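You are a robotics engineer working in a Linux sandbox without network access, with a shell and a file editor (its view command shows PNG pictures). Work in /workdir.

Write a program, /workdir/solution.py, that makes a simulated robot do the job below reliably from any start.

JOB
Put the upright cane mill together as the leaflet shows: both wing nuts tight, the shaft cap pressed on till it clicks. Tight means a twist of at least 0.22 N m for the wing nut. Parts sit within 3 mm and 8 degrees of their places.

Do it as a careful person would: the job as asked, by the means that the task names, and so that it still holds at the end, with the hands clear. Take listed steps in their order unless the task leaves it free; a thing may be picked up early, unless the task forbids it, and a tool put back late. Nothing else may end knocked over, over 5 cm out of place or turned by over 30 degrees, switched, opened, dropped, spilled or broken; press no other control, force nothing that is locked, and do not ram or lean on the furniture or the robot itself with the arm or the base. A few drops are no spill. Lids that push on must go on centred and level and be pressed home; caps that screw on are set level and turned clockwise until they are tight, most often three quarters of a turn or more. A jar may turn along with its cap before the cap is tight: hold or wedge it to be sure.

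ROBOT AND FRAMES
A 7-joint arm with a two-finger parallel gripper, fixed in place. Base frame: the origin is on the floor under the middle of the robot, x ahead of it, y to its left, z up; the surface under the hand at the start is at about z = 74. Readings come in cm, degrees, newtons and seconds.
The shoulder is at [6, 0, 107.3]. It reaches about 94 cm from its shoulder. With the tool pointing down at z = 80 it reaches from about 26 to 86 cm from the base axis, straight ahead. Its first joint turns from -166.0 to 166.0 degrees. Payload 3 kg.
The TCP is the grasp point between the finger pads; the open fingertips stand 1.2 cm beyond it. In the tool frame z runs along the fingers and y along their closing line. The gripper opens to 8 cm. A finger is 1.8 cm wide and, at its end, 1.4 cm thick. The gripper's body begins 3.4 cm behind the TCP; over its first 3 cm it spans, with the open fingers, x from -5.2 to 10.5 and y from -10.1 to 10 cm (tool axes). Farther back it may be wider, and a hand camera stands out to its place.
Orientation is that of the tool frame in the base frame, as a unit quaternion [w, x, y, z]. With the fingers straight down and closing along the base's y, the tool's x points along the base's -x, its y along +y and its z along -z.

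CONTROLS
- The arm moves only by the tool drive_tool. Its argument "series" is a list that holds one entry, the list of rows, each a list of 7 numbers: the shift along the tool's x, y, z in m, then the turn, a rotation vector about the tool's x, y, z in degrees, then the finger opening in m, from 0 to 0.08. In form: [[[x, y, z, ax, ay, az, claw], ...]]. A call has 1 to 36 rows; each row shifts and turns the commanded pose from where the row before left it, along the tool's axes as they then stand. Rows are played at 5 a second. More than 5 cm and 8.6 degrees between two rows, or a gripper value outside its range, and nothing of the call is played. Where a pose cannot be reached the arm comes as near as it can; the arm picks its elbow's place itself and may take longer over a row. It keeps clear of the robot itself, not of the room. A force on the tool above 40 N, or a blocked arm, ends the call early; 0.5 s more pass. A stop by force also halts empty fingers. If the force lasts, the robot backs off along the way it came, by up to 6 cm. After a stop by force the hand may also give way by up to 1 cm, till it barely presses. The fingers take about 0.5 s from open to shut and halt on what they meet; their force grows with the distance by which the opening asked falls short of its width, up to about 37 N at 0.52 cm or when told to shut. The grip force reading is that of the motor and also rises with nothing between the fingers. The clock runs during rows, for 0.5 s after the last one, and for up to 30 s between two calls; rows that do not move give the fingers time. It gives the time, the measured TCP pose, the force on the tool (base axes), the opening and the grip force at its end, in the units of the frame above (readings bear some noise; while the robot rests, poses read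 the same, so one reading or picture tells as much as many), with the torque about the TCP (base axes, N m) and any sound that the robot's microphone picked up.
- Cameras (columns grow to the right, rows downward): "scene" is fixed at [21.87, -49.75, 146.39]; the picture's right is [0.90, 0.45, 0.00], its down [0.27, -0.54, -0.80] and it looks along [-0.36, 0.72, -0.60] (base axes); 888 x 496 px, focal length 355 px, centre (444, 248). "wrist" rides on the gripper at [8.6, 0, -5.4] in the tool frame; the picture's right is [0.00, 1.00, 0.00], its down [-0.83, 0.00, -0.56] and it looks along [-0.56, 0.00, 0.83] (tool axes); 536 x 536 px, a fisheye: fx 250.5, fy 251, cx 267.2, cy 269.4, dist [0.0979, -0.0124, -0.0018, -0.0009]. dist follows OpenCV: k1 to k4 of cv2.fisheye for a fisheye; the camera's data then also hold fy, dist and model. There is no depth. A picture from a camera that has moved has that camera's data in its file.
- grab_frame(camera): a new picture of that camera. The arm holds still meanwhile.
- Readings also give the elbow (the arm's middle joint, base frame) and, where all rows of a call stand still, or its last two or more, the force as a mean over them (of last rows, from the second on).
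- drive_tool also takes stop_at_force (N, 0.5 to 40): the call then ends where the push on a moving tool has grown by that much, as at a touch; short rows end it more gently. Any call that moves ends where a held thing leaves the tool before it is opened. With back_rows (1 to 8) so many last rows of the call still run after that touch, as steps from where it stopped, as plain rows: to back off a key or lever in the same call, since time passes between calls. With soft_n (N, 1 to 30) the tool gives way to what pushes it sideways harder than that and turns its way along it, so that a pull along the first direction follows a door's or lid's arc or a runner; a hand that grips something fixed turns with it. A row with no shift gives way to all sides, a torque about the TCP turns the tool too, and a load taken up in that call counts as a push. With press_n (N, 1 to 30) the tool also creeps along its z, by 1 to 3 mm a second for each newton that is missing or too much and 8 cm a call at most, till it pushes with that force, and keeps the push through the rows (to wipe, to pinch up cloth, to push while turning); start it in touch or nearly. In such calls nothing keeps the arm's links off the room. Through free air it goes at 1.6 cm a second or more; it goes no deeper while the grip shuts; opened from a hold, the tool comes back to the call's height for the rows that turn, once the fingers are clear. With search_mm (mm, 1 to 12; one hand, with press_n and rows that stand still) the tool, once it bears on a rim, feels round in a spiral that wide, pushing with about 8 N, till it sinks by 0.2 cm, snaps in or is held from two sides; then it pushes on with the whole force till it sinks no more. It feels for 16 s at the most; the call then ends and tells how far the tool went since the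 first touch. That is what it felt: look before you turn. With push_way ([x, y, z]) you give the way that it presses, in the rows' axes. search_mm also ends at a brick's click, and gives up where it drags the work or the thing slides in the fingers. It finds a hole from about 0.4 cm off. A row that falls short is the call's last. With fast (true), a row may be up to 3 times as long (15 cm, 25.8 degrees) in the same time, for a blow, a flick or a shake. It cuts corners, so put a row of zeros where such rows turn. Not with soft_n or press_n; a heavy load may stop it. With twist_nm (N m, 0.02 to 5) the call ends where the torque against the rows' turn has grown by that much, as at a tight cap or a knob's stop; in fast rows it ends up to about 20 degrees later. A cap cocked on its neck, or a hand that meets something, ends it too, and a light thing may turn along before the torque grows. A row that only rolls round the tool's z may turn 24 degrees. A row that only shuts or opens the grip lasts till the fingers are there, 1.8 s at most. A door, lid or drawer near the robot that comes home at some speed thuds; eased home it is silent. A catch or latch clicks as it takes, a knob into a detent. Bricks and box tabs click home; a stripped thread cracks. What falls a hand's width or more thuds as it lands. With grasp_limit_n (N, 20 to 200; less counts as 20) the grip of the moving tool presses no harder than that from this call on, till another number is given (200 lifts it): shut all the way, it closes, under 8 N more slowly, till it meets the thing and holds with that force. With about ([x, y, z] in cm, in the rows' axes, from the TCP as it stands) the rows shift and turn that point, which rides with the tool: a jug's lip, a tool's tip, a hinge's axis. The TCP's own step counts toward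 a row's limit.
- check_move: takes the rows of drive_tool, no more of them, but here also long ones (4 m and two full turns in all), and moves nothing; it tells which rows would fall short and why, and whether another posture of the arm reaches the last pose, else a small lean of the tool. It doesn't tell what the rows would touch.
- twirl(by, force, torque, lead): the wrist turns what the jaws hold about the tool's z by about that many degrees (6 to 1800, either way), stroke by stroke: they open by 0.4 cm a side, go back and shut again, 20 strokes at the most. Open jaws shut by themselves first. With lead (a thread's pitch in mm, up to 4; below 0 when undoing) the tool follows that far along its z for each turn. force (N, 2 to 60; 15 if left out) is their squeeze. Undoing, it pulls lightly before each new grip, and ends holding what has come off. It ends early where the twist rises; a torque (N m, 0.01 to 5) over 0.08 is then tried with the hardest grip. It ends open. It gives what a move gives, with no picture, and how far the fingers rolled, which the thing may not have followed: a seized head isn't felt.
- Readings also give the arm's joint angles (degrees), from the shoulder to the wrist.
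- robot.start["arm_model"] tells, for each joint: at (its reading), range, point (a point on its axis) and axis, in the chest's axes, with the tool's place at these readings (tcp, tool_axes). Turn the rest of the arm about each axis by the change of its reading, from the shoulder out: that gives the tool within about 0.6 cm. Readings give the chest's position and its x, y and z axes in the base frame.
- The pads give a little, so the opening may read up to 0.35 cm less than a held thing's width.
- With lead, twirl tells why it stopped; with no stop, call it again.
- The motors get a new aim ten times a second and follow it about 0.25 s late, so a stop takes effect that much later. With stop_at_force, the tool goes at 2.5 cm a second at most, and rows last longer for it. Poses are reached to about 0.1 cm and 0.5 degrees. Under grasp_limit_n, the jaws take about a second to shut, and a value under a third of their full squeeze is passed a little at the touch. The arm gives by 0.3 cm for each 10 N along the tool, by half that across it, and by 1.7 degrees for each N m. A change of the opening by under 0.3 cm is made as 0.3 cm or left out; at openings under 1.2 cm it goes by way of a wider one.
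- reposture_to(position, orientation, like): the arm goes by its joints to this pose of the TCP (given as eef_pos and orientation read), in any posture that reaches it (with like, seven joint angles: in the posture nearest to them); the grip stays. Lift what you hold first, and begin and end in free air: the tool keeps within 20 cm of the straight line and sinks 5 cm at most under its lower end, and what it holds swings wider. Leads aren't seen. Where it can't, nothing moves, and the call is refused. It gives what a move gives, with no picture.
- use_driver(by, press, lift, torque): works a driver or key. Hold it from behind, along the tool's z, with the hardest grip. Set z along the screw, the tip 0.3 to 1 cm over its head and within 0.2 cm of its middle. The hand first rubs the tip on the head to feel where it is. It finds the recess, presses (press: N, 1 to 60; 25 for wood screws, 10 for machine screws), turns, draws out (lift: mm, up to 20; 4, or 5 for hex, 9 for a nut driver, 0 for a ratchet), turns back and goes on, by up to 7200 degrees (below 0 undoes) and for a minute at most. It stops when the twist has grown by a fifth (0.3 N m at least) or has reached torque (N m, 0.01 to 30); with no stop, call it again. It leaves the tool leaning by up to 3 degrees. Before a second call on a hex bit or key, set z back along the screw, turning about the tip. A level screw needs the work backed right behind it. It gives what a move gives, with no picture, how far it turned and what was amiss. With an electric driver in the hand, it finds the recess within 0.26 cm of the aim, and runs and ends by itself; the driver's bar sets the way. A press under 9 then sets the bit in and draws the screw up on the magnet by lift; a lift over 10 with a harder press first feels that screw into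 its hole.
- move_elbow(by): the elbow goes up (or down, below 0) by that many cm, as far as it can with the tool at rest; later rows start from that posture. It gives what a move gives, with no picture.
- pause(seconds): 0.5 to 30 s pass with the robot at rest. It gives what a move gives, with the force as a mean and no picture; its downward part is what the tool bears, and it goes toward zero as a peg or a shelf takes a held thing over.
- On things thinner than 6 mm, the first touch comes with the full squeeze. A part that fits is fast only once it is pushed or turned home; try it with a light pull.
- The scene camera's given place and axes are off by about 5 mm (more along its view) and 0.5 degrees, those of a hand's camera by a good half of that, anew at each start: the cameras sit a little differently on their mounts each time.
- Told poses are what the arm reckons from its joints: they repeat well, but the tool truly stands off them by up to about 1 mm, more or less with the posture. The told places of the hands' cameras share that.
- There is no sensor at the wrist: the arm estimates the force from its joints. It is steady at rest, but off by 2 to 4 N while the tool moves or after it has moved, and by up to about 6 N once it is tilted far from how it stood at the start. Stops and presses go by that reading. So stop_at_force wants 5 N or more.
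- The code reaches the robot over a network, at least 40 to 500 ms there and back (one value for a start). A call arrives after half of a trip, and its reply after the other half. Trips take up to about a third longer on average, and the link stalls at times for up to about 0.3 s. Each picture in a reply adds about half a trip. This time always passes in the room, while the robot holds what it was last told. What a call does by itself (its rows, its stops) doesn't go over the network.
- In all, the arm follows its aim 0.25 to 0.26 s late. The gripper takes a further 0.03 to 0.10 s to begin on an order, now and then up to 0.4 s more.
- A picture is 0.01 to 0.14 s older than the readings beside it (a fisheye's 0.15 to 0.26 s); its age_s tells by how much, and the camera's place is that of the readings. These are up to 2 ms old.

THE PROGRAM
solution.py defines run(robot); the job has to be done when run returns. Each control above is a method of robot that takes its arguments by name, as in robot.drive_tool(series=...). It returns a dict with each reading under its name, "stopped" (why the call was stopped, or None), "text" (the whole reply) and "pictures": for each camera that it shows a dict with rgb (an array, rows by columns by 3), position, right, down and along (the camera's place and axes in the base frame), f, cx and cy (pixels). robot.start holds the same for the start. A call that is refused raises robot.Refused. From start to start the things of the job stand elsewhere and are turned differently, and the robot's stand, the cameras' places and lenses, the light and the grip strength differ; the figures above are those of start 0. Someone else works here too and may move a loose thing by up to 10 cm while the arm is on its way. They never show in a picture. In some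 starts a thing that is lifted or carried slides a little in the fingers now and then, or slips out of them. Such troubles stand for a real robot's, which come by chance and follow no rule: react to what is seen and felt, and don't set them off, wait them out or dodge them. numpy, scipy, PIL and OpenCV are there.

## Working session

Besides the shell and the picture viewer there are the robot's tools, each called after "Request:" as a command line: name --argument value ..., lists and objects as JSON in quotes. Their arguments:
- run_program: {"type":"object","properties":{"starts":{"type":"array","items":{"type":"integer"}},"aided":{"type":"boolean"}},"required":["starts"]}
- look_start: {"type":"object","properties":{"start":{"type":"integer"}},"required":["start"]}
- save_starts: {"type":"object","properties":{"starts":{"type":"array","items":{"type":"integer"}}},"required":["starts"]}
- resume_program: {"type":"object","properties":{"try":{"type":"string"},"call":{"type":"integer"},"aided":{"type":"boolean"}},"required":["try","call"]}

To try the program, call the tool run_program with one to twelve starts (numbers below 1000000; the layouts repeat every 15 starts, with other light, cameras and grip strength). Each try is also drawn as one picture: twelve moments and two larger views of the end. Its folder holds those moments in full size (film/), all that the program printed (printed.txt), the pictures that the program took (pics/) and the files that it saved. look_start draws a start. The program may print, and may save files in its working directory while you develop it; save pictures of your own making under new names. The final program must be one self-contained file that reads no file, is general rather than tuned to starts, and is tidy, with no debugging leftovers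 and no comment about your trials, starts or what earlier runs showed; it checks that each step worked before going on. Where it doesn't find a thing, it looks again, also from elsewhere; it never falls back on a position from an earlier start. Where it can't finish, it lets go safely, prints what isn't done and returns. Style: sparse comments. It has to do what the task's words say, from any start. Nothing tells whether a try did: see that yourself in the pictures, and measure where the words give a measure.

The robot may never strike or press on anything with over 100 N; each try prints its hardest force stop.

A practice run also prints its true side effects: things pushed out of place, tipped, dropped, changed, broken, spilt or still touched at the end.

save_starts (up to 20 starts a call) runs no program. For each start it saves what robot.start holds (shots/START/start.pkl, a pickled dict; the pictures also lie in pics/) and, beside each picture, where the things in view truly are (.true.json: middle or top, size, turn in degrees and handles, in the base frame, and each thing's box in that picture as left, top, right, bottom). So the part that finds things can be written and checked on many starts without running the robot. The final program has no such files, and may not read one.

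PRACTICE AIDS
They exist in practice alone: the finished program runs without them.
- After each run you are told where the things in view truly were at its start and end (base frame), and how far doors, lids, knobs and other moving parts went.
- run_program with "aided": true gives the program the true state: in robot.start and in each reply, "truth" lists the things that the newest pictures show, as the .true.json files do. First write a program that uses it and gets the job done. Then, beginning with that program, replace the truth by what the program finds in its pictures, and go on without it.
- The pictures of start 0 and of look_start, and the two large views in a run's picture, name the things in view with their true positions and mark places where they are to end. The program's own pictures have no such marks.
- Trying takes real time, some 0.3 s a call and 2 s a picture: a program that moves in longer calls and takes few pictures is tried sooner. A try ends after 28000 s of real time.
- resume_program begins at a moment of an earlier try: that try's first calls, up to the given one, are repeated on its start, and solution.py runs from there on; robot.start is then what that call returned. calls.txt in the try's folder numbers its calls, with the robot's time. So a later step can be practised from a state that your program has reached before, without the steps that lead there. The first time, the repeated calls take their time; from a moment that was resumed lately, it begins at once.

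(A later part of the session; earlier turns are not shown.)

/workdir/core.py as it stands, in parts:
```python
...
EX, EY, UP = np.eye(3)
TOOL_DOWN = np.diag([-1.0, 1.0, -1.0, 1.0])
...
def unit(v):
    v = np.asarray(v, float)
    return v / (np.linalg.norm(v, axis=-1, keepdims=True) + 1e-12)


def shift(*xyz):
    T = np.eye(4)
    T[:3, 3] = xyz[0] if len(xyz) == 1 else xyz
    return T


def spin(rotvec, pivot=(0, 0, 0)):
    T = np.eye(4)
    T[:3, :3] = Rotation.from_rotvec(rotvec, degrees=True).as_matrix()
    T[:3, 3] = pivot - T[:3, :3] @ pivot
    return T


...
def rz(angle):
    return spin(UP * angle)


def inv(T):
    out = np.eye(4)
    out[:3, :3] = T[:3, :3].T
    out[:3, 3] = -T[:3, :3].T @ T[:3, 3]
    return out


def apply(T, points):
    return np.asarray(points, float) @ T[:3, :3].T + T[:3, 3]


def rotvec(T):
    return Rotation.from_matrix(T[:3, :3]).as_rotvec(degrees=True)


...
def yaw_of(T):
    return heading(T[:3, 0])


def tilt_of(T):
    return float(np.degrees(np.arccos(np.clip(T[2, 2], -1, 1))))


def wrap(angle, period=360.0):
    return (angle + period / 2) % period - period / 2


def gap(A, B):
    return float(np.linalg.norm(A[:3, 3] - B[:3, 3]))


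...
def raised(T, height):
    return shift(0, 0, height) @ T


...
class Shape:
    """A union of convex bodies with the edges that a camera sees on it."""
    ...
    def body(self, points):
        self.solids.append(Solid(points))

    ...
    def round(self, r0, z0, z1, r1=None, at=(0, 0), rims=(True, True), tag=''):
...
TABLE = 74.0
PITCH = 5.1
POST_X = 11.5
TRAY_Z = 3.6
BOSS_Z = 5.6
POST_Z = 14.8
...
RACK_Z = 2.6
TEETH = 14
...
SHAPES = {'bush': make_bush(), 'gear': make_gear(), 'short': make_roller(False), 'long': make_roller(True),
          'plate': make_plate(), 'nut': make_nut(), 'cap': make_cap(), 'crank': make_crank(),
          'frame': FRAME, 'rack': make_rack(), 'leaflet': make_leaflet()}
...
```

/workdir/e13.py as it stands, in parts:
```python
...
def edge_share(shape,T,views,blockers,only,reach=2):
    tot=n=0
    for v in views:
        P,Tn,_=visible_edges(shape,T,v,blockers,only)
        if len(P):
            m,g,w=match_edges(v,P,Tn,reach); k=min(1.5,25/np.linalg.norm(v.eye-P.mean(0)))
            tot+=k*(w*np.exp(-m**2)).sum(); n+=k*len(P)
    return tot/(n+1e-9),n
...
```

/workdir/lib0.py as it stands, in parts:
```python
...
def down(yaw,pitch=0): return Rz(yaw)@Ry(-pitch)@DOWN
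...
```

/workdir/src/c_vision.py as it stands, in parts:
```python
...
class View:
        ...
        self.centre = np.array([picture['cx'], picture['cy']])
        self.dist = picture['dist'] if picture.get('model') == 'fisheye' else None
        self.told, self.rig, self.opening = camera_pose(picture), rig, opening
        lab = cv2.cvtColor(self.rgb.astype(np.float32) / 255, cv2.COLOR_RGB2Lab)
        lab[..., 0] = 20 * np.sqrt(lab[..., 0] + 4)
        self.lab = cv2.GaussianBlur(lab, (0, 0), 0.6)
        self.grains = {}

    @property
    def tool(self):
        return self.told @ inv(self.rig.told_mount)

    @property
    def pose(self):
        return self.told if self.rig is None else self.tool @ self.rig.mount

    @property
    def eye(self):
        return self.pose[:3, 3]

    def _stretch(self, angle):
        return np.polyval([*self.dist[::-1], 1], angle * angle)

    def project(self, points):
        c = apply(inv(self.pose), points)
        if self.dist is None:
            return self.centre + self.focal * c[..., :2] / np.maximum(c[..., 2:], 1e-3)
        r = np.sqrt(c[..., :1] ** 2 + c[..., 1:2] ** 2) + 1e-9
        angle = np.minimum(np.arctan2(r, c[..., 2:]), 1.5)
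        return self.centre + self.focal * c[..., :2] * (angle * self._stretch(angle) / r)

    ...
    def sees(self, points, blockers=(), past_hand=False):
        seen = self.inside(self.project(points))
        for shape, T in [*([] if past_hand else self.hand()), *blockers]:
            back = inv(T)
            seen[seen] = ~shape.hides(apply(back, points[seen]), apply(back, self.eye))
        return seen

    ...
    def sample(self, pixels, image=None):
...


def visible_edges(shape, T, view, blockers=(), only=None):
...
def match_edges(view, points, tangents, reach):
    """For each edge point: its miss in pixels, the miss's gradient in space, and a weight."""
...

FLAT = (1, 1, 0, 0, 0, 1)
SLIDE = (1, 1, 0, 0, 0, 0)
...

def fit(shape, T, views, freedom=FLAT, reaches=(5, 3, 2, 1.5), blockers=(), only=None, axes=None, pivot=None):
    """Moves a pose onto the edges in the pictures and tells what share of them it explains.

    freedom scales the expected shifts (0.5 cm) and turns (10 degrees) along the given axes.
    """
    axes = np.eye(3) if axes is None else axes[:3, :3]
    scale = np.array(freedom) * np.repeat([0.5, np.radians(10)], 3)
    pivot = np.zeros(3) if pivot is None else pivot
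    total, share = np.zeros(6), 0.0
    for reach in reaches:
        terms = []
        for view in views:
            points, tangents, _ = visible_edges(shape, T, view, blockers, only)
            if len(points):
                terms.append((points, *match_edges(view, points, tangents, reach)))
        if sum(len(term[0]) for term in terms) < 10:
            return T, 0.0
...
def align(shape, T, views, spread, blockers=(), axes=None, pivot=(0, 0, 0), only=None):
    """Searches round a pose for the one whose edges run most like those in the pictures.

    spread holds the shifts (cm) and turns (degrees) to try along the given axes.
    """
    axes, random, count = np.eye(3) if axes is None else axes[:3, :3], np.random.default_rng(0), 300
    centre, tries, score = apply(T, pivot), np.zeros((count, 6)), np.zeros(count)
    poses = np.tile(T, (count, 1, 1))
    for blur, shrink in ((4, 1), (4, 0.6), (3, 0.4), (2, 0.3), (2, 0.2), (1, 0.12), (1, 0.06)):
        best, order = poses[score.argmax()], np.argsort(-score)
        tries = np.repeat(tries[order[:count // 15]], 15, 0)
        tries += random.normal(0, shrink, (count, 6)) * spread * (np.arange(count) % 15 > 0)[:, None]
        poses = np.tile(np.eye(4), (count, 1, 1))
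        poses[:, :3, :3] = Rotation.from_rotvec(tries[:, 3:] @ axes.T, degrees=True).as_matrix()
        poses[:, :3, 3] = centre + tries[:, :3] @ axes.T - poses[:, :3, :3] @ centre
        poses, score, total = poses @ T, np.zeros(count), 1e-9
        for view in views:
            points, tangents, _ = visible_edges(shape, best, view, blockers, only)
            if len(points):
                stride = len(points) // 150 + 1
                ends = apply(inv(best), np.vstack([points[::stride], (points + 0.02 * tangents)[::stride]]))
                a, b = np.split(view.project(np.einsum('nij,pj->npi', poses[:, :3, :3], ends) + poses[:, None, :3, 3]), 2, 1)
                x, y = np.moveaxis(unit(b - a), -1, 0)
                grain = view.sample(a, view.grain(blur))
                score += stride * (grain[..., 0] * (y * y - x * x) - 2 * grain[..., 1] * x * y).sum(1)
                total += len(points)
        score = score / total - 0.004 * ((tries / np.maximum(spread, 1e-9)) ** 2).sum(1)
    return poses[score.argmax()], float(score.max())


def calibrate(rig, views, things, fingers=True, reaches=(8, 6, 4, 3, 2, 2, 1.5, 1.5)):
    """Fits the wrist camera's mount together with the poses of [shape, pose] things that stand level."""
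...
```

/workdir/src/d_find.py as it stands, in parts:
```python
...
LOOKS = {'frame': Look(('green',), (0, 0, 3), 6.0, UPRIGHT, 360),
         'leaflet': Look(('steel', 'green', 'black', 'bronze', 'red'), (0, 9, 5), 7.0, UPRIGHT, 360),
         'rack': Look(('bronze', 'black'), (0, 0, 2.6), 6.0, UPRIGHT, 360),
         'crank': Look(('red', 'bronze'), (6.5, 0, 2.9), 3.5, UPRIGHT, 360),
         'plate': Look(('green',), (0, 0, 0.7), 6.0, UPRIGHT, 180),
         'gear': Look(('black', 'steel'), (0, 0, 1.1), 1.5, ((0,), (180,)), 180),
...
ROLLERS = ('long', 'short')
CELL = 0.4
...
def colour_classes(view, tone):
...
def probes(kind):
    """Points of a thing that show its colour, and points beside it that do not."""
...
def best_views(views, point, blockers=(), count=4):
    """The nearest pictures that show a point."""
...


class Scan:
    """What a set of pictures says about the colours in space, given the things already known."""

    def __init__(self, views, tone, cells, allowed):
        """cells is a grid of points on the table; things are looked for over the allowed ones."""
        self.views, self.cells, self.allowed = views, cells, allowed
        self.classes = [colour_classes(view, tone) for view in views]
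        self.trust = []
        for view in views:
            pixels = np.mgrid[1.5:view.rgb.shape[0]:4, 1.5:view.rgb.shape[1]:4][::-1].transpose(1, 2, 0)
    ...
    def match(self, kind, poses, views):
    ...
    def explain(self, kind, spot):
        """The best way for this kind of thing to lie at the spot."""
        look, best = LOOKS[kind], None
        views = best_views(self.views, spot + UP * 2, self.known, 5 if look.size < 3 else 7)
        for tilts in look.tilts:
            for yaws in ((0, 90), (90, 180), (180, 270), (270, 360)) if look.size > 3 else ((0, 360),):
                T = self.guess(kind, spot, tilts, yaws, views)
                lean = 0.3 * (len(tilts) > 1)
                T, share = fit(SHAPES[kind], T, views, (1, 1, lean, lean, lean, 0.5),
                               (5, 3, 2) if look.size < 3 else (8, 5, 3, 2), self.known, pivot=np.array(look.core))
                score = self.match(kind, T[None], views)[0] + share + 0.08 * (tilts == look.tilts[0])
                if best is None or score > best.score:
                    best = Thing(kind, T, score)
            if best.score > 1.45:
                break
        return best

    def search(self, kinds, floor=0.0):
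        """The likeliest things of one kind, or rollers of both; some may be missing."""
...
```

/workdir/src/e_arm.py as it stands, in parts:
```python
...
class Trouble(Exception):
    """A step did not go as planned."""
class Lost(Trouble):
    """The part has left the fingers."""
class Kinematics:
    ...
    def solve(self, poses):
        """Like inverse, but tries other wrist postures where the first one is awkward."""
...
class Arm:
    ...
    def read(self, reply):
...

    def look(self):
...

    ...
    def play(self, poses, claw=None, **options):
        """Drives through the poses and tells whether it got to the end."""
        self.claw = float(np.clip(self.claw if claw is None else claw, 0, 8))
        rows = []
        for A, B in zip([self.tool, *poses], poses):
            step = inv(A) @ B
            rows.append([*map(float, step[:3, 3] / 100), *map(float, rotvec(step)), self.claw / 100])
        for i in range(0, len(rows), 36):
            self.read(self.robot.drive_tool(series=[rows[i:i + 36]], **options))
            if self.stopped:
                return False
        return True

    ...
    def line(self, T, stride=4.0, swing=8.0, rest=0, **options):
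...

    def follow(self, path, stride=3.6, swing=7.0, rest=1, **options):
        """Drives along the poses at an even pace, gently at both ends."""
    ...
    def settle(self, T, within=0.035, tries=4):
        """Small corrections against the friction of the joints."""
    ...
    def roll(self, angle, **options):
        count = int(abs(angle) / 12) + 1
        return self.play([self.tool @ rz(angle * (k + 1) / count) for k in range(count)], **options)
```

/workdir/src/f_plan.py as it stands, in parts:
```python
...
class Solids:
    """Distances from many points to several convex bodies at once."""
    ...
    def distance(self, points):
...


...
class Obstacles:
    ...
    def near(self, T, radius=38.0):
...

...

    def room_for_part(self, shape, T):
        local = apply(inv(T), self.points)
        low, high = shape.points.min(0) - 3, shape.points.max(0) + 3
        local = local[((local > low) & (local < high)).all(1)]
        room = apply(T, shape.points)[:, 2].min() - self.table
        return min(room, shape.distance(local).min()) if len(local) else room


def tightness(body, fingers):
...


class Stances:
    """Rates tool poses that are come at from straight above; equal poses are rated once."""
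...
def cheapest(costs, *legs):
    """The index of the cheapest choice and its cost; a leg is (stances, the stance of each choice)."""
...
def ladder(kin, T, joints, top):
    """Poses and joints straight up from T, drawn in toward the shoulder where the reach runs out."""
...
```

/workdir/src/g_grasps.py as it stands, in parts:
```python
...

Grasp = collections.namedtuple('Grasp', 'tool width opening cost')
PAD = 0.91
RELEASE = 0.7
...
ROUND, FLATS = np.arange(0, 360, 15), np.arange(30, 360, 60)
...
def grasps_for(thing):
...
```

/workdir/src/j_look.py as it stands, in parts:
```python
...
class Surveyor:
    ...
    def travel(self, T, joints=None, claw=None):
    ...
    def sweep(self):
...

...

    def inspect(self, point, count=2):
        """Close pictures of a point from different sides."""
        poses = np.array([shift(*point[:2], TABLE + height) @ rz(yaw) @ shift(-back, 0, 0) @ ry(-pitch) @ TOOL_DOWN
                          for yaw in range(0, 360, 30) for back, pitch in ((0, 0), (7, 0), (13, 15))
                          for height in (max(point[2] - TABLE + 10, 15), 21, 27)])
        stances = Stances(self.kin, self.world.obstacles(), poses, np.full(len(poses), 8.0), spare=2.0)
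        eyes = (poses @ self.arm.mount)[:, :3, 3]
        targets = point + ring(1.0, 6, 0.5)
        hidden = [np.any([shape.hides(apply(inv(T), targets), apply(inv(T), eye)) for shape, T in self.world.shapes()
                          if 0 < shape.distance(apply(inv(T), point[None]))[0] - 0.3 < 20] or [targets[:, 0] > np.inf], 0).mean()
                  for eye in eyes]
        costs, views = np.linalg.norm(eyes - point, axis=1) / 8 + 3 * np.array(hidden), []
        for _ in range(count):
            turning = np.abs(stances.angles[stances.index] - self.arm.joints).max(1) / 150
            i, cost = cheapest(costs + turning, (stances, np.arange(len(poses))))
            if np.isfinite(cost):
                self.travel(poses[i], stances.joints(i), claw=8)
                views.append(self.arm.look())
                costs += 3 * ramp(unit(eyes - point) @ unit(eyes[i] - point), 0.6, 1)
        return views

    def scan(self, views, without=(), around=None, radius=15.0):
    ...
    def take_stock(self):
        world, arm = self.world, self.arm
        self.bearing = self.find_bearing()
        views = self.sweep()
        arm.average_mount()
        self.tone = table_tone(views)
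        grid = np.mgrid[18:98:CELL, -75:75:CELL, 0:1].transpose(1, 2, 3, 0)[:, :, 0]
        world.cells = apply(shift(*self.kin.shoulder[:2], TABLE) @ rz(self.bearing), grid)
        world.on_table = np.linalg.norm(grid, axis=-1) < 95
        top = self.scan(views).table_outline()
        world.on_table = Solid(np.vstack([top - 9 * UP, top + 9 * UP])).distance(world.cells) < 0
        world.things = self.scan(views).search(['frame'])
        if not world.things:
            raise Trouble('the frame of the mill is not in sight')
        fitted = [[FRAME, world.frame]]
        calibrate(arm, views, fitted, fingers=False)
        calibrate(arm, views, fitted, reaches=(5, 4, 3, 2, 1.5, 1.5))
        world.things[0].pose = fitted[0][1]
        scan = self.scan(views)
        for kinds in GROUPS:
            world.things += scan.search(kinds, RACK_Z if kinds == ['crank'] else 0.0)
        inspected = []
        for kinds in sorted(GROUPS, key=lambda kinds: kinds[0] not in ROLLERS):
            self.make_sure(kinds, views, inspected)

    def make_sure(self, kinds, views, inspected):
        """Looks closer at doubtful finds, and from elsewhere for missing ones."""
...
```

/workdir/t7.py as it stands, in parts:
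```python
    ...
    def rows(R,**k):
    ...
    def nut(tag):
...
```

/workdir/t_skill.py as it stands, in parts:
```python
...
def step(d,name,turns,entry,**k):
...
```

```bash
cd /workdir && python3 - <<'EOF'
s=open('src/c_vision.py').read()
s=s.replace('''FLAT = (1, 1, 0, 0, 0, 1)''','''def edge_share(shape, T, views, blockers=(), only=None):
    """The share of the visible edges that the pictures show; near pictures count for more."""
    found, total = 0.0, 1e-9
    for view in views:
        points, tangents, _ = visible_edges(shape, T, view, blockers, only)
        if len(points):
            miss, _, weight = match_edges(view, points, tangents, 2)
            nearness = min(1.5, 25 / np.linalg.norm(view.eye - points.mean(0)))
            found, total = found + nearness * weight @ np.exp(-miss ** 2), total + nearness * len(points)
    return found / total


FLAT = (1, 1, 0, 0, 0, 1)''')
s=s.replace('''    return poses[score.argmax()], float(score.max())''','''    return poses[score.argmax()]''')
s=s.replace('''    poses = np.tile(T, (count, 1, 1))
''','''    poses, spread = np.tile(T, (count, 1, 1)), np.array(spread, float)
''')
s=s.replace("pivot = np.zeros(3) if pivot is None else pivot\n    total, share","total, share").replace("only=None, axes=None, pivot=None):","only=None, axes=None, pivot=(0, 0, 0)):")
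open('src/c_vision.py','w').write(s)

s=open('src/d_find.py').read()
s=s.replace('''                               (5, 3, 2) if look.size < 3 else (8, 5, 3, 2), self.known, pivot=np.array(look.core))
                score = self.match(kind, T[None], views)[0] + share + 0.08 * (tilts == look.tilts[0])
''','''                               (5, 3, 2) if look.size < 3 else (8, 5, 3, 2), self.known, pivot=look.core)
                score = self.match(kind, T[None], views)[0] + share + 0.08 * (tilts == look.tilts[0])
                if kind in ROLLERS:
                    score += longness(T, views, self.known) * (0.4 if kind == 'long' else -0.4)
''')
s=s.replace('''class Scan:
''','''def longness(T, views, blockers):
    """Over 0 where a roller's shaft goes on past the tip of a short one."""
    return (edge_share(SHAPES['long'], T, views, blockers, ('tip wall', 'tipend', 'drive side'))
            - edge_share(SHAPES['short'], T, views, blockers, ('tipend',)))


def refit(thing, views, blockers, doubt=0.25):
    """Fits a thing anew to close pictures, its turn too; doubt is how far off it may be. Gives the edges' share."""
    kind, shape, T, core = thing.kind, thing.shape, thing.pose, LOOKS[thing.kind].core
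    turning = 0 if thing.level and not LOOKS[kind].period else 12 if LOOKS[kind].size < 2 else 1.5
    lean = 0 if thing.level else 1
    T = align(shape, T, views, (doubt, doubt, 0.1 * lean, 10 * doubt * lean, 10 * doubt * lean, turning), blockers, pivot=core)
    freedom = (1, 1, 0.2 * lean, 0.3 * lean, 0.3 * lean, turning / 12)
    T, share = fit(shape, T, views, freedom, (3, 2, 1.5), blockers, pivot=core)
    if kind == 'gear' or kind in ROLLERS:
        turns = np.arange(7) * 360 / TEETH if kind == 'gear' else np.arange(-30, 30, 5)
        T = T @ rz(max(turns, key=lambda turn: edge_share(shape, T @ rz(turn), views, blockers, ('hex', 'drive'))))
    thing.pose = T
    return share


class Scan:
''')
s=s.replace('''    @property
    def sure(self):''','''    @property
    def level(self):
        """Whether it rests flat on one of its usual sides."""
        usual = (117, 0) if self.kind == 'nut' else (0,) if self.kind in ROLLERS else (0, 180)
        return any(abs(tilt_of(self.pose) - tilt) < 0.5 for tilt in usual)

    @property
    def sure(self):''')
open('src/d_find.py','w').write(s)
EOF
cat > src/h_world.py <<'EOF'


# ---------------------------------------------------------------- the work place

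Seat = collections.namedtuple('Seat', 'kind x z turns entry base')
Move = collections.namedtuple('Move', 'grasp goal goals from_joints to_joints cost')
SIDES, MESH = (-PITCH, PITCH), 60 / TEETH
STEPS = [[Seat('bush', x, 4.2, ROUND, 1.4, 'frame') for x in (0, *SIDES)],
         [Seat('long', 0, 4.4, range(0, 360, 60), 2.0, 'bush')],
         [Seat('short', x, 4.4, np.arange(MESH, 360, 60), 2.0, 'bush') for x in SIDES],
         [Seat('gear', 0, 12.4, (0, 180), 9.4, 'long')],
         [Seat('gear', x, 12.4, (MESH + 60, MESH + 240), 5.3, 'short') for x in SIDES],
         [Seat('plate', 0, POST_Z, (0, 180), 6.9, 'frame')],
         [Seat('bush', x, POST_Z, ROUND, 2.8 if x else 6.9, 'plate') for x in (0, *SIDES)],
         [Seat('nut', x, 16.95, ROUND, 0.95, 'frame') for x in (POST_X, -POST_X)],
         [Seat('crank', 0, 17.0, (0,), 4.7, 'long')],
         [Seat('cap', 0, 20.45, ROUND, 1.2, 'long')]]
SEATS = [seat for step in STEPS for seat in step]
GROUPS = [['leaflet'], ['rack'], ['crank'], ['plate'], ['gear'] * 3, ['bush'] * 6, ['cap'], ['long', 'short', 'short'], ['nut'] * 2]
FIXTURES = ('frame', 'leaflet', 'rack')


@functools.lru_cache(None)
def padded(kind):
    """A standing roller topples at a touch, so the hand keeps clear of a stouter shape."""
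    shape = Shape(grain=0.5)
    for solid in SHAPES[kind].solids:
        shape.body(solid.corners + 0.4 * unit(solid.corners * [1, 1, 0]))
    return shape


def tipped(thing, tilt):
    """The thing turned the shortest way to that tilt, on the floor z = 0 with its core over the origin."""
    axis = np.cross(UP, thing.pose[:3, 2])
    T = spin(unit(axis if np.linalg.norm(axis) > 1e-3 else thing.pose[:3, 0]) * (tilt - tilt_of(thing.pose))) @ thing.pose
    T = shift(-apply(T, LOOKS[thing.kind].core)) @ T
    return raised(T, -apply(T, Solids(thing.shape).corners)[:, 2].min())


class World:
    """The things on the table and the plans to move them. A goal is a pair of a pose and its cost."""

    def __init__(self, kin):
        self.kin, self.things = kin, []
        self.cells = self.on_table = None

    @property
    def frame(self):
        return self.things[0].pose

    def loose(self, kind=None):
        return [thing for thing in self.things if not thing.seated and thing.kind not in FIXTURES and kind in (None, thing.kind)]

    def shapes(self, *without):
        return [(thing.shape, thing.pose) for thing in self.things if thing not in without]

    def around(self, point, *without, radius=22.0):
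        return [thing for thing in self.things if thing not in without
                and thing.shape.distance(apply(inv(thing.pose), point)) < radius]

    def blockers(self, point, *without):
        return [(thing.shape, thing.pose) for thing in self.around(point, *without, radius=14.0)]

    def obstacles(self, *without):
        return Obstacles([(padded(thing.kind) if thing.kind in ROLLERS and not thing.seated and tilt_of(thing.pose) < 30
                           else thing.shape, thing.pose) for thing in self.things if thing not in without], TABLE)

    def seat_goals(self, seat, turns=None):
        return [(self.frame @ shift(seat.x, 0, seat.z) @ rz(turn), 0.0) for turn in (seat.turns if turns is None else turns)]

    def spare_spots(self, thing, count):
        """Roomy places on the table and their costs."""
        taken = np.vstack([apply(T, shape.points) for shape, T in self.shapes(thing)])
        inner = ndimage.distance_transform_edt(np.pad(self.on_table, 1))[1:-1, 1:-1] * CELL > 8
        spots = self.cells[::5, ::5][inner[::5, ::5]]
        reach = np.linalg.norm((spots - self.kin.shoulder)[:, :2], axis=1)
        room = cKDTree(taken[:, :2]).query(spots[:, :2])[0]
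        costs = np.maximum(0, 13 - room) / 4 + np.maximum(0, np.abs(reach - 58) - 8) / 8 + np.linalg.norm(spots - thing.core, axis=1) / 60
        costs[room < min(np.linalg.norm(thing.shape.points - LOOKS[thing.kind].core, axis=1).max(), 4) + 2.5] = np.inf
        found = []
        while len(found) < count and np.isfinite(costs.min()):
            found.append((spots[costs.argmin()], costs.min()))
            costs[np.linalg.norm(spots - found[-1][0], axis=1) < 8] = np.inf
        return found

    def spare_goals(self, thing, tilt, count=3):
        obstacles, rest = self.obstacles(thing), tipped(thing, tilt)
        goals = [(shift(spot) @ rz(turn) @ rest, cost) for spot, cost in self.spare_spots(thing, count) for turn in range(0, 360, 30)]
        return [(T, cost) for T, cost in goals if obstacles.near(T).gap_to(thing.shape, T) > 1.5]

    def plan(self, thing, goals, grasps=None, without=(), held=False):
        """The cheapest way to take a thing to one of the goals, or None."""
        if not goals:
            return None
        own, usable, costs = Obstacles([(thing.shape, np.eye(4))], -np.inf), [], []
        for grasp in grasps_for(thing) if grasps is None else grasps:
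            if held or (thing.pose @ grasp.tool)[2, 2] < -0.5 and (goals[0][0] @ grasp.tool)[2, 2] < 0:
                room = min(own.room(shift(T[2, :3] * height) @ grasp.tool, 8)[0]
                           for T in (thing.pose, goals[0][0]) for height in (0, 3, 6))
                if held or np.isfinite(tightness(room + 0.5, np.inf)):
                    usable.append(grasp)
                    costs.append(0 if held else grasp.cost + tightness(room + 0.5, np.inf))
        if not usable:
            return None
        obstacles = self.obstacles(thing, *without)
        which, where = np.indices((len(usable), len(goals))).reshape(2, -1)
        picks = Stances(self.kin, obstacles, [thing.pose @ grasp.tool for grasp in usable], [grasp.opening for grasp in usable])
        if not held:
            keep = np.isfinite(picks.costs[which])
            which, where = which[keep], where[keep]
            if not keep.any():
                return None
        places = Stances(self.kin, obstacles, [goals[k][0] @ usable[g].tool for g, k in zip(which, where)],
                         [usable[g].width + RELEASE for g in which])
        legs = [(places, np.arange(len(which)))] if held else [(picks, which), (places, np.arange(len(which)))]
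        i, cost = cheapest(np.array(costs)[which] + np.array([cost for _, cost in goals])[where], *legs)
        if np.isfinite(cost):
            return Move(usable[which[i]], goals[where[i]][0], goals, picks.joints(which[i]), places.joints(i), cost)
EOF
python3 - <<'EOF'
s=open('/workdir/src/f_plan.py').read()
s=s.replace('''    def room_for_part(self, shape, T):
        local = apply(inv(T), self.points)
        low, high = shape.points.min(0) - 3, shape.points.max(0) + 3
        local = local[((local > low) & (local < high)).all(1)]
        room = apply(T, shape.points)[:, 2].min() - self.table
        return min(room, shape.distance(local).min()) if len(local) else room
''','''    def gap_to(self, shape, T):
        local = apply(inv(T), self.points)
        local = local[((local > shape.points.min(0) - 3) & (local < shape.points.max(0) + 3)).all(1)]
        return shape.distance(local).min() if len(local) else 3.0

    def room_for_part(self, shape, T):
        return min(self.gap_to(shape, T), apply(T, shape.points)[:, 2].min() - self.table)
''')
open('/workdir/src/f_plan.py','w').write(s)
s=open('/workdir/src/j_look.py').read()
s=s.replace('''        inspected = []
        for kinds in sorted(GROUPS, key=lambda kinds: kinds[0] not in ROLLERS):
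            self.make_sure(kinds, views, inspected)
''','''        self.recalibrate(views)
        inspected = []
        for kinds in sorted(GROUPS, key=lambda kinds: kinds[0] not in ROLLERS):
            self.make_sure(kinds, views, inspected)
        views += self.inspect(apply(world.frame, UP * BOSS_Z), 2)
        self.recalibrate(views)
        for thing in world.loose():
            blockers = world.blockers(thing.core, thing)
            for doubt in (0.2,) if thing.sure or thing.kind not in ROLLERS else (0.8, 0.4):
                refit(thing, best_views(views, thing.core, blockers, 4 if thing.sure else 7), blockers, doubt)

    def recalibrate(self, views):
        things = [thing for thing in self.world.things
                  if thing.kind == 'frame' or thing.kind in ('bush', 'plate', 'short') and thing.sure]
        fitted = [[thing.shape, thing.pose] for thing in things]
        calibrate(self.arm, views, fitted, reaches=(4, 3, 2, 1.5))
        for thing, (_, T) in zip(things, fitted):
            thing.pose = T
''')
s=s.replace('''    def inspect(self, point, count=2):
        """Close pictures of a point from different sides."""''','''    def inspect(self, point, count=2, lowest=15):
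        """Close pictures of a point from different sides."""''')
s=s.replace('''for height in (max(point[2] - TABLE + 10, 15), 21, 27)])''','''for height in (max(point[2] - TABLE + 10, lowest), lowest + 6, lowest + 12)])''')
s+='''
    def seems_gone(self, thing, view):
        """Whether a picture shows the thing's place without it."""
        points, blockers = apply(thing.pose, probes(thing.kind)[0]), self.world.blockers(thing.core, thing)
        points = points[view.sees(points, blockers)]
        if len(points) < 0.5 * len(probes(thing.kind)[0]):
            return False
        colour = view.sample(view.project(points), colour_classes(view, self.tone)[LOOKS[thing.kind].colours[0]].astype(np.float32))
        return colour.mean() < 0.25 and edge_share(thing.shape, thing.pose, [view], blockers) < 0.25

    def find_again(self, thing, point):
        """Looks for a thing that has been moved or has fallen, first near a point and then all over the table."""
        world = self.world
        self.note(f'looking for the {thing.kind} near {point.round(1)}')
        if thing in world.things:
            world.things.remove(thing)
        point = np.array([*point[:2], TABLE])
        views = self.inspect(point, 3, lowest=26)
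        for radius in (16.0, 32.0, 200.0):
            if radius > 100:
                views += self.sweep()
            for _ in range(2):
                found = [other for floor in (0.0, RACK_Z, TRAY_Z)
                         for other in self.scan(views, around=point, radius=radius).search([thing.kind], floor)
                         if not floor or self.supported(other, floor)]
                best = max(found, key=lambda other: other.score, default=None)
                self.note(f'  {radius} {best and (best.core.round(1), round(tilt_of(best.pose)), round(best.score, 2))}')
                if best is None:
                    break
                thing.pose, thing.score, thing.seated = best.pose, best.score, False
                world.things.append(thing)
                if best.sure or any(np.linalg.norm(view.eye - best.core) < 24 for view in views) and best.score > 1.0:
                    return
                try:
                    views += self.inspect(best.core, 2)
                finally:
                    world.things.remove(thing)
        raise Trouble(f'a {thing.kind} is nowhere in sight')

    def supported(self, thing, floor):
        below = np.array([*thing.core[:2], TABLE + floor - 0.3])
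        return any(other.kind == ('rack' if floor == RACK_Z else 'frame') for other in self.world.around(below, radius=0.5))

    def note(self, text):
        pass
'''
open('/workdir/src/j_look.py','w').write(s)
EOF
cat > src/k_job.py <<'EOF'


# ---------------------------------------------------------------- moving the parts

class Handler(Surveyor):
    """Takes parts up and puts them down."""

    def approach(self, thing, planner):
        """Hovers over a thing until the pictures agree with the plan for it, and gives that plan."""
        arm, world, views = self.arm, self.world, []
        for _ in range(7):
            move = planner()
            if move is None:
                return None, views
            T = thing.pose @ move.grasp.tool
            hover, joints = self.hover(T, move.from_joints, move.grasp.opening)
            if views and gap(arm.tool, hover) < 1.0 and np.linalg.norm(rotvec(inv(arm.tool) @ hover)) < 8:
                return move, views
            self.travel(hover, joints, move.grasp.opening)
            views = views[-1:] + [arm.look()]
            if not self.keep_track(thing, views):
                views = []
        raise Trouble(f'the {thing.kind} does not hold still in the pictures')

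    def hover(self, T, joints, opening):
        """The lowest pose over T that leaves some room."""
        obstacles = self.world.obstacles().near(T)
        rungs = ladder(self.kin, T, joints, T[2, 3] + 19)
        return next((rung for rung in rungs[1:] if min(obstacles.room(rung[0], opening)) > 0.9), rungs[-1])

    def keep_track(self, thing, views):
        """Fits a thing and its neighbours anew; tells whether all were found where they had been."""
        world, before = self.world, thing.pose
        blockers = world.blockers(thing.core, thing)
        share = refit(thing, views, blockers)
        colour = self.scan(views[-1:], (thing,), thing.core).match(thing.kind, thing.pose[None], views[-1:])[0]
        self.note(f'  seen {thing.kind} moved {(thing.pose - before)[:3, 3]} turn {rotvec(thing.pose @ inv(before))} share {share:.2f} colour {colour:.2f}')
        if share + colour < 0.75:
            self.find_again(thing, thing.core)
            return False
        for other in world.around(thing.core, thing):
            if other in world.loose() and self.seems_gone(other, views[-1]):
                self.find_again(other, other.core)
                return False
        return True

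    def pick(self, thing, planner):
        """Takes a thing up in the way that the planner likes best and gives that plan, or None."""
        arm, world = self.arm, self.world
        move, views = self.approach(thing, planner)
        if move is None:
            return None
        self.note(f'  plan cost {move.cost:.1f} tilt {180 - tilt_of(thing.pose @ move.grasp.tool):.0f}>{180 - tilt_of(move.goal @ move.grasp.tool):.0f} {move.from_joints.round()}')
        hover, grasp = arm.tool, move.grasp
        T = thing.pose @ grasp.tool
        arm.line(raised(T, max(hover[2, 3] - T[2, 3] - 0.5, 1.2)), 2, claw=grasp.opening)
        self.gently(raised(T, 1.2), rest=1)
        view = arm.look()
        turning = 0.3 if LOOKS[thing.kind].period and thing.kind not in ROLLERS else 0
        lean = 0 if thing.level else 0.2
        seen, share = fit(thing.shape, thing.pose, views + [view], (0.5, 0.5, lean, lean, lean, turning), (4, 3, 2, 1.5),
                          world.blockers(thing.core, thing), pivot=LOOKS[thing.kind].core)
        self.note(f'  close {(seen - thing.pose)[:3, 3]} {rotvec(seen @ inv(thing.pose))} {share:.2f}')
        if self.seems_gone(thing, view):
            raise Trouble(f'the {thing.kind} is no longer there')
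        thing.pose = seen
        T = thing.pose @ grasp.tool
        arm.settle(raised(T, 1.2), 0.05)
        arm.line(T, 1, stop_at_force=8)
        if arm.tool[2, 3] - T[2, 3] > 0.3:
            raise Trouble(f'the fingers met something above the {thing.kind}')
        arm.grip(0)
        self.note(f'  grip {arm.opening} for {grasp.width} off {(arm.tool - T)[:3, 3]}')
        if not grasp.width - grasp.slack <= arm.opening <= grasp.width + grasp.slack:
            arm.grip(grasp.opening)
            raise Trouble(f'the fingers missed the {thing.kind}')
        self.grip = inv(arm.tool) @ thing.pose
        self.grip[1, 3] -= (inv(arm.tool) @ T)[1, 3]
        self.held, self.width = thing, arm.opening
        thing.seated = False
        arm.line(raised(arm.tool, 2.5), 1.5, stop_at_force=25)
        self.check_hold()
        return move

    def gently(self, T, **options):
        if not self.arm.line(T, 2, stop_at_force=10, **options) and gap(self.arm.tool, T) > 0.3:
            raise Trouble('the hand met something on its way down')

    def check_hold(self):
        if self.held:
            self.held.pose = self.arm.tool @ self.grip
            if self.arm.opening < 0.5 * self.width:
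                raise Lost(f'the {self.held.kind} slipped out')

    def weigh_up(self, view):
        """Measures how the held thing sits in the fingers; tells whether it has slid."""
        thing, tool = self.held, view.tool
        blockers = self.world.blockers(tool[:3, 3], thing)
        options = dict(blockers=blockers, axes=tool, pivot=inv(self.grip)[:3, 3])
        freedom = (0.4, 0.1, 0.2, 0.05, 0.5, 0.3 if LOOKS[thing.kind].period else 0.02)
        T, share = fit(thing.shape, tool @ self.grip, [view], freedom, **options)
        slid = align(thing.shape, tool @ self.grip, [view], (0.35, 0.03, 0.35, 1, 10, 2), **options)
        slid, other = fit(thing.shape, slid, [view], freedom, (3, 2, 1.5), **options)
        grip = inv(tool) @ (slid if other > share + 0.06 else T)
        change = grip @ inv(self.grip)
        self.note(f'  in hand {change[:3, 3]} {rotvec(change)} {share:.2f}/{other:.2f} w {self.arm.opening} view {getattr(view, "n", 0)}')
        self.grip = grip
        return np.linalg.norm(change[:3, 3]) > 0.3 or np.linalg.norm(rotvec(change)) > 4

    def carry(self, move, height):
        """Brings the held thing to that height over a goal; gives the plan as it then stands and a picture."""
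        arm, thing = self.arm, self.held
        for _ in range(4):
            T = raised(move.goal, height) @ inv(self.grip)
            if gap(arm.tool, T) < 3 and np.linalg.norm(rotvec(inv(arm.tool) @ T)) < 15:
                arm.line(T, 1.5, rest=1)
            else:
                self.travel(T, move.to_joints)
            self.check_hold()
            view = arm.look()
            if not self.weigh_up(view):
                return move, view
            grasp = move.grasp._replace(tool=inv(self.grip))
            goals = [(T, cost + np.linalg.norm(rotvec(inv(T) @ move.goal)) / 20) for T, cost in move.goals]
            move = self.world.plan(thing, goals, [grasp], held=True)
            if move is None:
                break
        raise Trouble(f'the {thing.kind} has slid too far in the fingers')

    def lower(self, goal, force=8, extra=0.1):
        """Lowers the held thing to a pose or till it meets something, and tells how high over the pose it is."""
        self.arm.line(raised(goal, -extra) @ inv(self.grip), 0.6, stop_at_force=force)
        self.check_hold()
        self.note(f'  lowered {(self.held.pose - goal)[:3, 3]} F {self.arm.force} {(self.arm.stopped or "")[:60]}')
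        return self.held.pose[2, 3] - goal[2, 3]

    def release(self, rise):
        arm, thing = self.arm, self.held
        arm.grip(min(8.0, self.width + RELEASE + 0.1))
        self.held = None
        top = apply(thing.pose, thing.shape.points)[:, 2].max()
        rungs = ladder(self.kin, arm.tool, arm.joints, max(top + 2, arm.tool[2, 3] + rise) + 3)
        arm.follow([T for T, _ in rungs], stride=2.0)

    def put_down(self, move):
        thing = self.held
        move, _ = self.carry(move, 2.0)
        self.arm.line(raised(move.goal, 0.8) @ inv(self.grip), 1.5)
        self.lower(move.goal, 6, 0.3)
        thing.pose = raised(thing.pose, move.goal[2, 3] - thing.pose[2, 3])
        thing.pose[:3, :3] = move.goal[:3, :3]
        self.release(3)


class Job(Handler):
    def aim(self, seat, goal, view):
        """The goal as this picture shows it, going by the part that takes the held one."""
        world = self.world
        base = min((thing for thing in world.things if thing.kind == seat.base and (thing.seated or thing.kind == 'frame')),
                   key=lambda thing: gap(thing.pose, goal))
        blockers = world.blockers(goal[:3, 3], base, self.held) + [(self.held.shape, view.tool @ self.grip)]
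        pivot = apply(inv(base.pose), raised(goal, seat.entry)[:3, 3])
        T, share = fit(base.shape, base.pose, [view], (0.3, 0.3, 0.08, 0, 0, 0.03), (4, 3, 2, 1.5), blockers, pivot=pivot)
        spot = apply(T, [seat.x if seat.base in ('frame', 'plate') else 0, 0, 0]) if share > 0.15 else goal[:3, 3]
        if seat.base == 'plate' and share > 0.15:
            spot = min(spot, apply(T, [-seat.x, 0, 0]), key=lambda point: np.linalg.norm(point - goal[:3, 3]))
        self.note(f'  aim {(spot - goal[:3, 3])[:2]} dz {T[2, 3] - base.pose[2, 3]:.2f} share {share:.2f}')
        return shift(*(spot - goal[:3, 3])[:2], 0) @ goal

    def feel_in(self, force):
        arm = self.arm
        arm.play([arm.tool] * 2, press_n=force, search_mm=4, push_way=list(map(float, -arm.tool[2, :3])))
        self.note('  felt: ' + ' | '.join(line for line in arm.text.split('\n') if 'search' in line or 'touch' in line)[:300])
        self.check_hold()

    def insert(self, move, seat):
        arm, thing = self.arm, self.held
        force = 15 if seat.kind in ('crank', 'cap') else 8
        for attempt, wiggle in enumerate((0, 0, 9, -9, 20, -20, 30)):
            move, view = self.carry(move, seat.entry + 1.5)
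            goal = self.aim(seat, move.goal, view)
            if seat.kind in ('gear', 'crank'):
                goal = goal @ rz(wiggle)
            elif attempt > 3:
                break
            arm.line(raised(goal, seat.entry + 0.3) @ inv(self.grip), 1)
            arm.settle(raised(goal, seat.entry + 0.3) @ inv(self.grip))
            left = self.lower(goal, force)
            for _ in range(2):
                if left > SEATED:
                    self.note(f'  stuck view {getattr(arm.look(), "n", 0)}')
                    self.feel_in(force)
                    goal = shift(*(thing.pose - goal)[:2, 3], 0) @ goal
                    before, left = left, self.lower(goal, force)
                    if left > before - 0.15:
                        break
            if left <= SEATED:
                thing.pose = goal
                return
            arm.line(raised(arm.tool, max(seat.entry + 1.0 - left, 0.5)), 1.5, stop_at_force=25)
            self.check_hold()
        raise Trouble(f'the {seat.kind} does not go in')

    def confirm(self, thing, seat):
        """Looks at a part that has just been let go on its seat."""
        view, blockers = self.arm.look(), self.world.blockers(thing.core, thing)
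        turning = 0.3 if LOOKS[thing.kind].period else 0
        T, share = fit(thing.shape, thing.pose, [view], (0.2, 0.2, 0.03, 0, 0, turning), (3, 2, 1.5), blockers)
        high, other = fit(thing.shape, thing.pose, [view], (0.05, 0.05, 1, 0, 0, turning), (8, 5, 3, 2, 1.5), blockers)
        self.note(f'  confirm {(T - thing.pose)[:3, 3]} {wrap(yaw_of(T) - yaw_of(thing.pose)):.1f} {share:.2f} dz {high[2, 3] - thing.pose[2, 3]:.2f} {other:.2f} view {getattr(view, "n", 0)}')
        thing.pose, thing.seated = T, True

    def choose(self, seat):
        world = self.world
        plans = [(world.plan(thing, world.seat_goals(seat)), thing) for thing in world.loose(seat.kind)]
        plans = [(move.cost, k, thing) for k, (move, thing) in enumerate(plans) if move]
        return min(plans)[2] if plans else None

    def fill(self, seat):
        world = self.world
        for _ in range(6):
            thing = self.choose(seat)
            if thing is None:
                raise Trouble(f'no {seat.kind} can be reached')
            self.note(f'{seat.kind} {seat.x} from {thing.core.round(1)}')
            try:
                move = self.pick(thing, lambda: world.plan(thing, world.seat_goals(seat)))
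                if move:
                    self.insert(move, seat)
                    self.release(3)
                    self.confirm(thing, seat)
                    return thing
            except Trouble as trouble:
                self.note(f'TROUBLE {trouble} | {self.arm.stopped}')
                self.recover(thing)
        raise Trouble(f'a {seat.kind} could not be put in')

    def recover(self, thing):
        arm, world = self.arm, self.world
        if self.held and arm.opening < 0.5 * self.width:
            self.held = None
            self.note(f'  lost view {getattr(arm.look(), "n", 0)}')
            self.find_again(thing, arm.tool[:3, 3])
        elif self.held:
            grasp = Grasp(inv(self.grip), self.width, self.width + RELEASE, 0)
            move = world.plan(thing, world.spare_goals(thing, LOOKS[thing.kind].tilts[0][0]), [grasp], held=True)
            if move is None:
                raise Trouble(f'there is no place to put the {thing.kind} down')
            self.put_down(move)
        else:
            arm.follow([T for T, _ in ladder(self.kin, arm.tool, arm.joints, arm.tool[2, 3] + 7)], stride=2.0)

    def tighten(self, nut):
        """Turns a wing nut by its body, half a turn at a time."""
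        arm, world = self.arm, self.world
        stud = nut.pose[:3, 3] * [1, 1, 0] + UP * TABLE
        poses = np.array([shift(stud) @ rz(yaw_of(nut.pose) + turn) @ shift(0, 0, NUT_GRIP) @ TOOL_DOWN for turn in (0, 180)])
        joints, _ = self.kin.solve(poses)
        k = np.argmin(np.abs(joints[:, 6] + 135))
        self.travel(raised(poses[k], 4), joints[k], 5.6)
        view = arm.look()
        before = nut.pose
        nut.pose, share = fit(nut.shape, nut.pose, [view], (0.2, 0.2, 0.1, 0, 0, 1), blockers=world.blockers(nut.core, nut))
        self.note(f'  nut {(nut.pose - before)[:3, 3]} {wrap(yaw_of(nut.pose) - yaw_of(before)):.1f} {share:.2f} j7 {arm.joints[6]} view {getattr(view, "n", 0)}')
        T = shift(*nut.pose[:2, 3], TABLE + NUT_GRIP) @ rz(yaw_of(nut.pose) + 180 * k) @ TOOL_DOWN
        arm.settle(raised(T, 2.5))
        self.gently(T)
        turned = 0.0
        for _ in range(20):
            arm.settle(T)
            arm.grip(0)
            start, twist = arm.tool, arm.torque[2]
            done = arm.roll(180, twist_nm=0.6)
            angle = -wrap(yaw_of(arm.tool) - yaw_of(start) + 90) + 90
            turned += angle
            self.note(f'  stroke {angle:.0f} sum {turned:.0f} w {arm.opening} M {arm.torque} was {twist} F {arm.force} {(arm.stopped or "")[:70]}')
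            if not done and arm.torque[2] - twist > 0.3:
                arm.roll(12)
                self.note(f'  tight M {arm.torque} w {arm.opening}')
                if arm.torque[2] - twist > 0.6:
                    break
                angle += 12
            arm.grip(5.6)
            back = 180 if arm.joints[6] > -20 else 0
            arm.roll(-back)
            T = shift(*T[:2, 3], T[2, 3] - 0.125 * angle / 360) @ rz(yaw_of(arm.tool)) @ TOOL_DOWN
        else:
            raise Trouble('a wing nut does not get tight')
        nut.pose = shift(*nut.pose[:2, 3], TABLE + 16.2) @ rz(yaw_of(arm.tool))
        arm.grip(5.6)
        arm.line(raised(arm.tool, 5), 2, rest=1)
        self.confirm(nut, None)

    def assemble(self):
        self.take_stock()
        for seat in SEATS:
            thing = self.fill(seat)
            if seat.kind == 'nut':
                self.tighten(thing)


SEATED, NUT_GRIP = 0.22, 18.3
EOF
python3 - <<'EOF'
s=open('/workdir/src/g_grasps.py').read()
s=s.replace("Grasp = collections.namedtuple('Grasp', 'tool width opening cost')","Grasp = collections.namedtuple('Grasp', 'tool width opening cost slack', defaults=[0.35])")
open('/workdir/src/g_grasps.py','w').write(s)
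s=open('/workdir/src/e_arm.py').read()
s=s.replace('''        count = int(abs(angle) / 12) + 1
''','''        count = int(abs(angle) / 20) + 1
''')
s=s.replace('''            rows.append([*map(float, step[:3, 3] / 100), *map(float, rotvec(step)), self.claw / 100])''','''            rows.append([*map(float, np.round([*step[:3, 3] / 100, *rotvec(step)], 7)), self.claw / 100])''')
open('/workdir/src/e_arm.py','w').write(s)
EOF
cat t7.py | head -50; cat runs/020_start0/printed.txt | cut -c1-200 | head -40
```

```text
def run(robot):
    d=Dev(robot); a=d.arm
    def rows(R,**k):
        r=robot.drive_tool(series=[R],**k); a.read(r); return r
    known=('t:','eef','orient','contact','mean','torque','grip_w','finger','joint','elbow','chest')
    def snd(): return [l[:70] for l in a.text.split('\n') if not l.startswith(known)]
    y0=yaw_of(a.tool); S=SHAPES['nut']; N=P(49.1,45.55,90.22,-105.8)
    def rep(k,r): print(k,'w',a.opening,'turned %.1f'%(-wrap(yaw_of(a.tool)-y0+90)+90),a.force,a.torque[2],r['finger_force'],snd() or '',end=' ')
    def nut(tag):
        v=a.look(tag); res=[fit(S,shift(49.1,45.55,90.22)@rz(y),[v],(0.1,0.1,0.1,0,0,1),reaches=(4,2,1.5)) for y in range(-220,-95,10)]
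        N,sh=max(res,key=lambda r:r[1]); print('nut %.1f %.2f'%(yaw_of(N),sh))
    rows([[0,0,0,0,0,19,0.056]]*5+[[0,0,(a.tool[2,3]-92.0)/100,0,0,0,0.056]]+[[0,0,0,0,0,0,0]])
    for k in range(24):
        r=rows([[0,0,0,0,0,3,0]]*2); rep(95+6*k+6,r)
        if k%3==2: nut(f'b{k}')
        else: print()
[49.1  45.56 90.26] -113.04590871524657 0.5001030061548642
123 w 2.24 turned 123.5 [ 0.9  0.3 -1.4] 0.16 0.1   
126 w 2.24 turned 126.3 [ 0.  -1.4 -0.9] 0.07 0.1   nut -113.1 0.40
129 w 2.24 turned 129.3 [-1.1 -0.7 -0.8] 0.06 0.0   
132 w 2.24 turned 132.6 [-2.6 -0.7 -0.3] 0.05 0.0   nut -114.1 0.43
135 w 2.24 turned 135.2 [-1.3 -0.5 -1. ] -0.01 0.1   
138 w 2.24 turned 138.1 [-0.8 -0.9 -1.3] 0.09 0.0   nut -114.0 0.46
141 w 2.24 turned 141.2 [-1.  -0.4 -0.6] 0.05 0.0   
144 w 2.24 turned 144.2 [-0.7  0.3 -0.9] 0.25 0.0   nut -114.0 0.30
147 w 2.24 turned 147.3 [-1.1  0.2 -1.5] 0.01 0.1   
150 w 2.24 turned 150.1 [-2.1  0.1 -0.9] 0.16 0.1   nut -112.7 0.26
153 w 2.24 turned 153.3 [-2.7  0.5 -0.6] 0.03 0.8   
156 w 2.18 turned 154.7 [-2.1 -0.7 -0.2] 0.35 0.1 stopped in row 1: the held thi  nut -121.5 0.25
159 w 2.18 turned 157.7 [-1.5  0.2 -0.1] 0.1 0.1   
162 w 2.18 turned 160.7 [-1.9  0.1 -0.8] 0.13 0.2   nut -121.2 0.27
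165 w 2.18 turned 163.2 [-1.2 -0.4 -0.4] 0.18 0.5   
168 w 2.18 turned 166.4 [-1.2  0.2  0. ] 0.16 0.3   nut -129.1 0.25
171 w 2.21 turned 169.5 [-0.2  1.1  0.6] 0.22 2.1   
174 w 2.24 turned 171.9 [-2.6  1.5  0.4] 0.29 0.8   nut -134.3 0.26
177 w 2.24 turned 175.4 [-0.6  2.1  0.1] 0.2 0.5   
180 w 1.97 turned 177.2 [-2.1  2.8 -0.9] 0.81 26.3   nut -135.1 0.26
183 w 1.94 turned 179.8 [-1.7  2.3 -1.1] 1.07 25.8   
186 w 1.97 turned 182.7 [-0.7  4.1 -3.9] 1.25 26.2   nut -143.1 0.26
```

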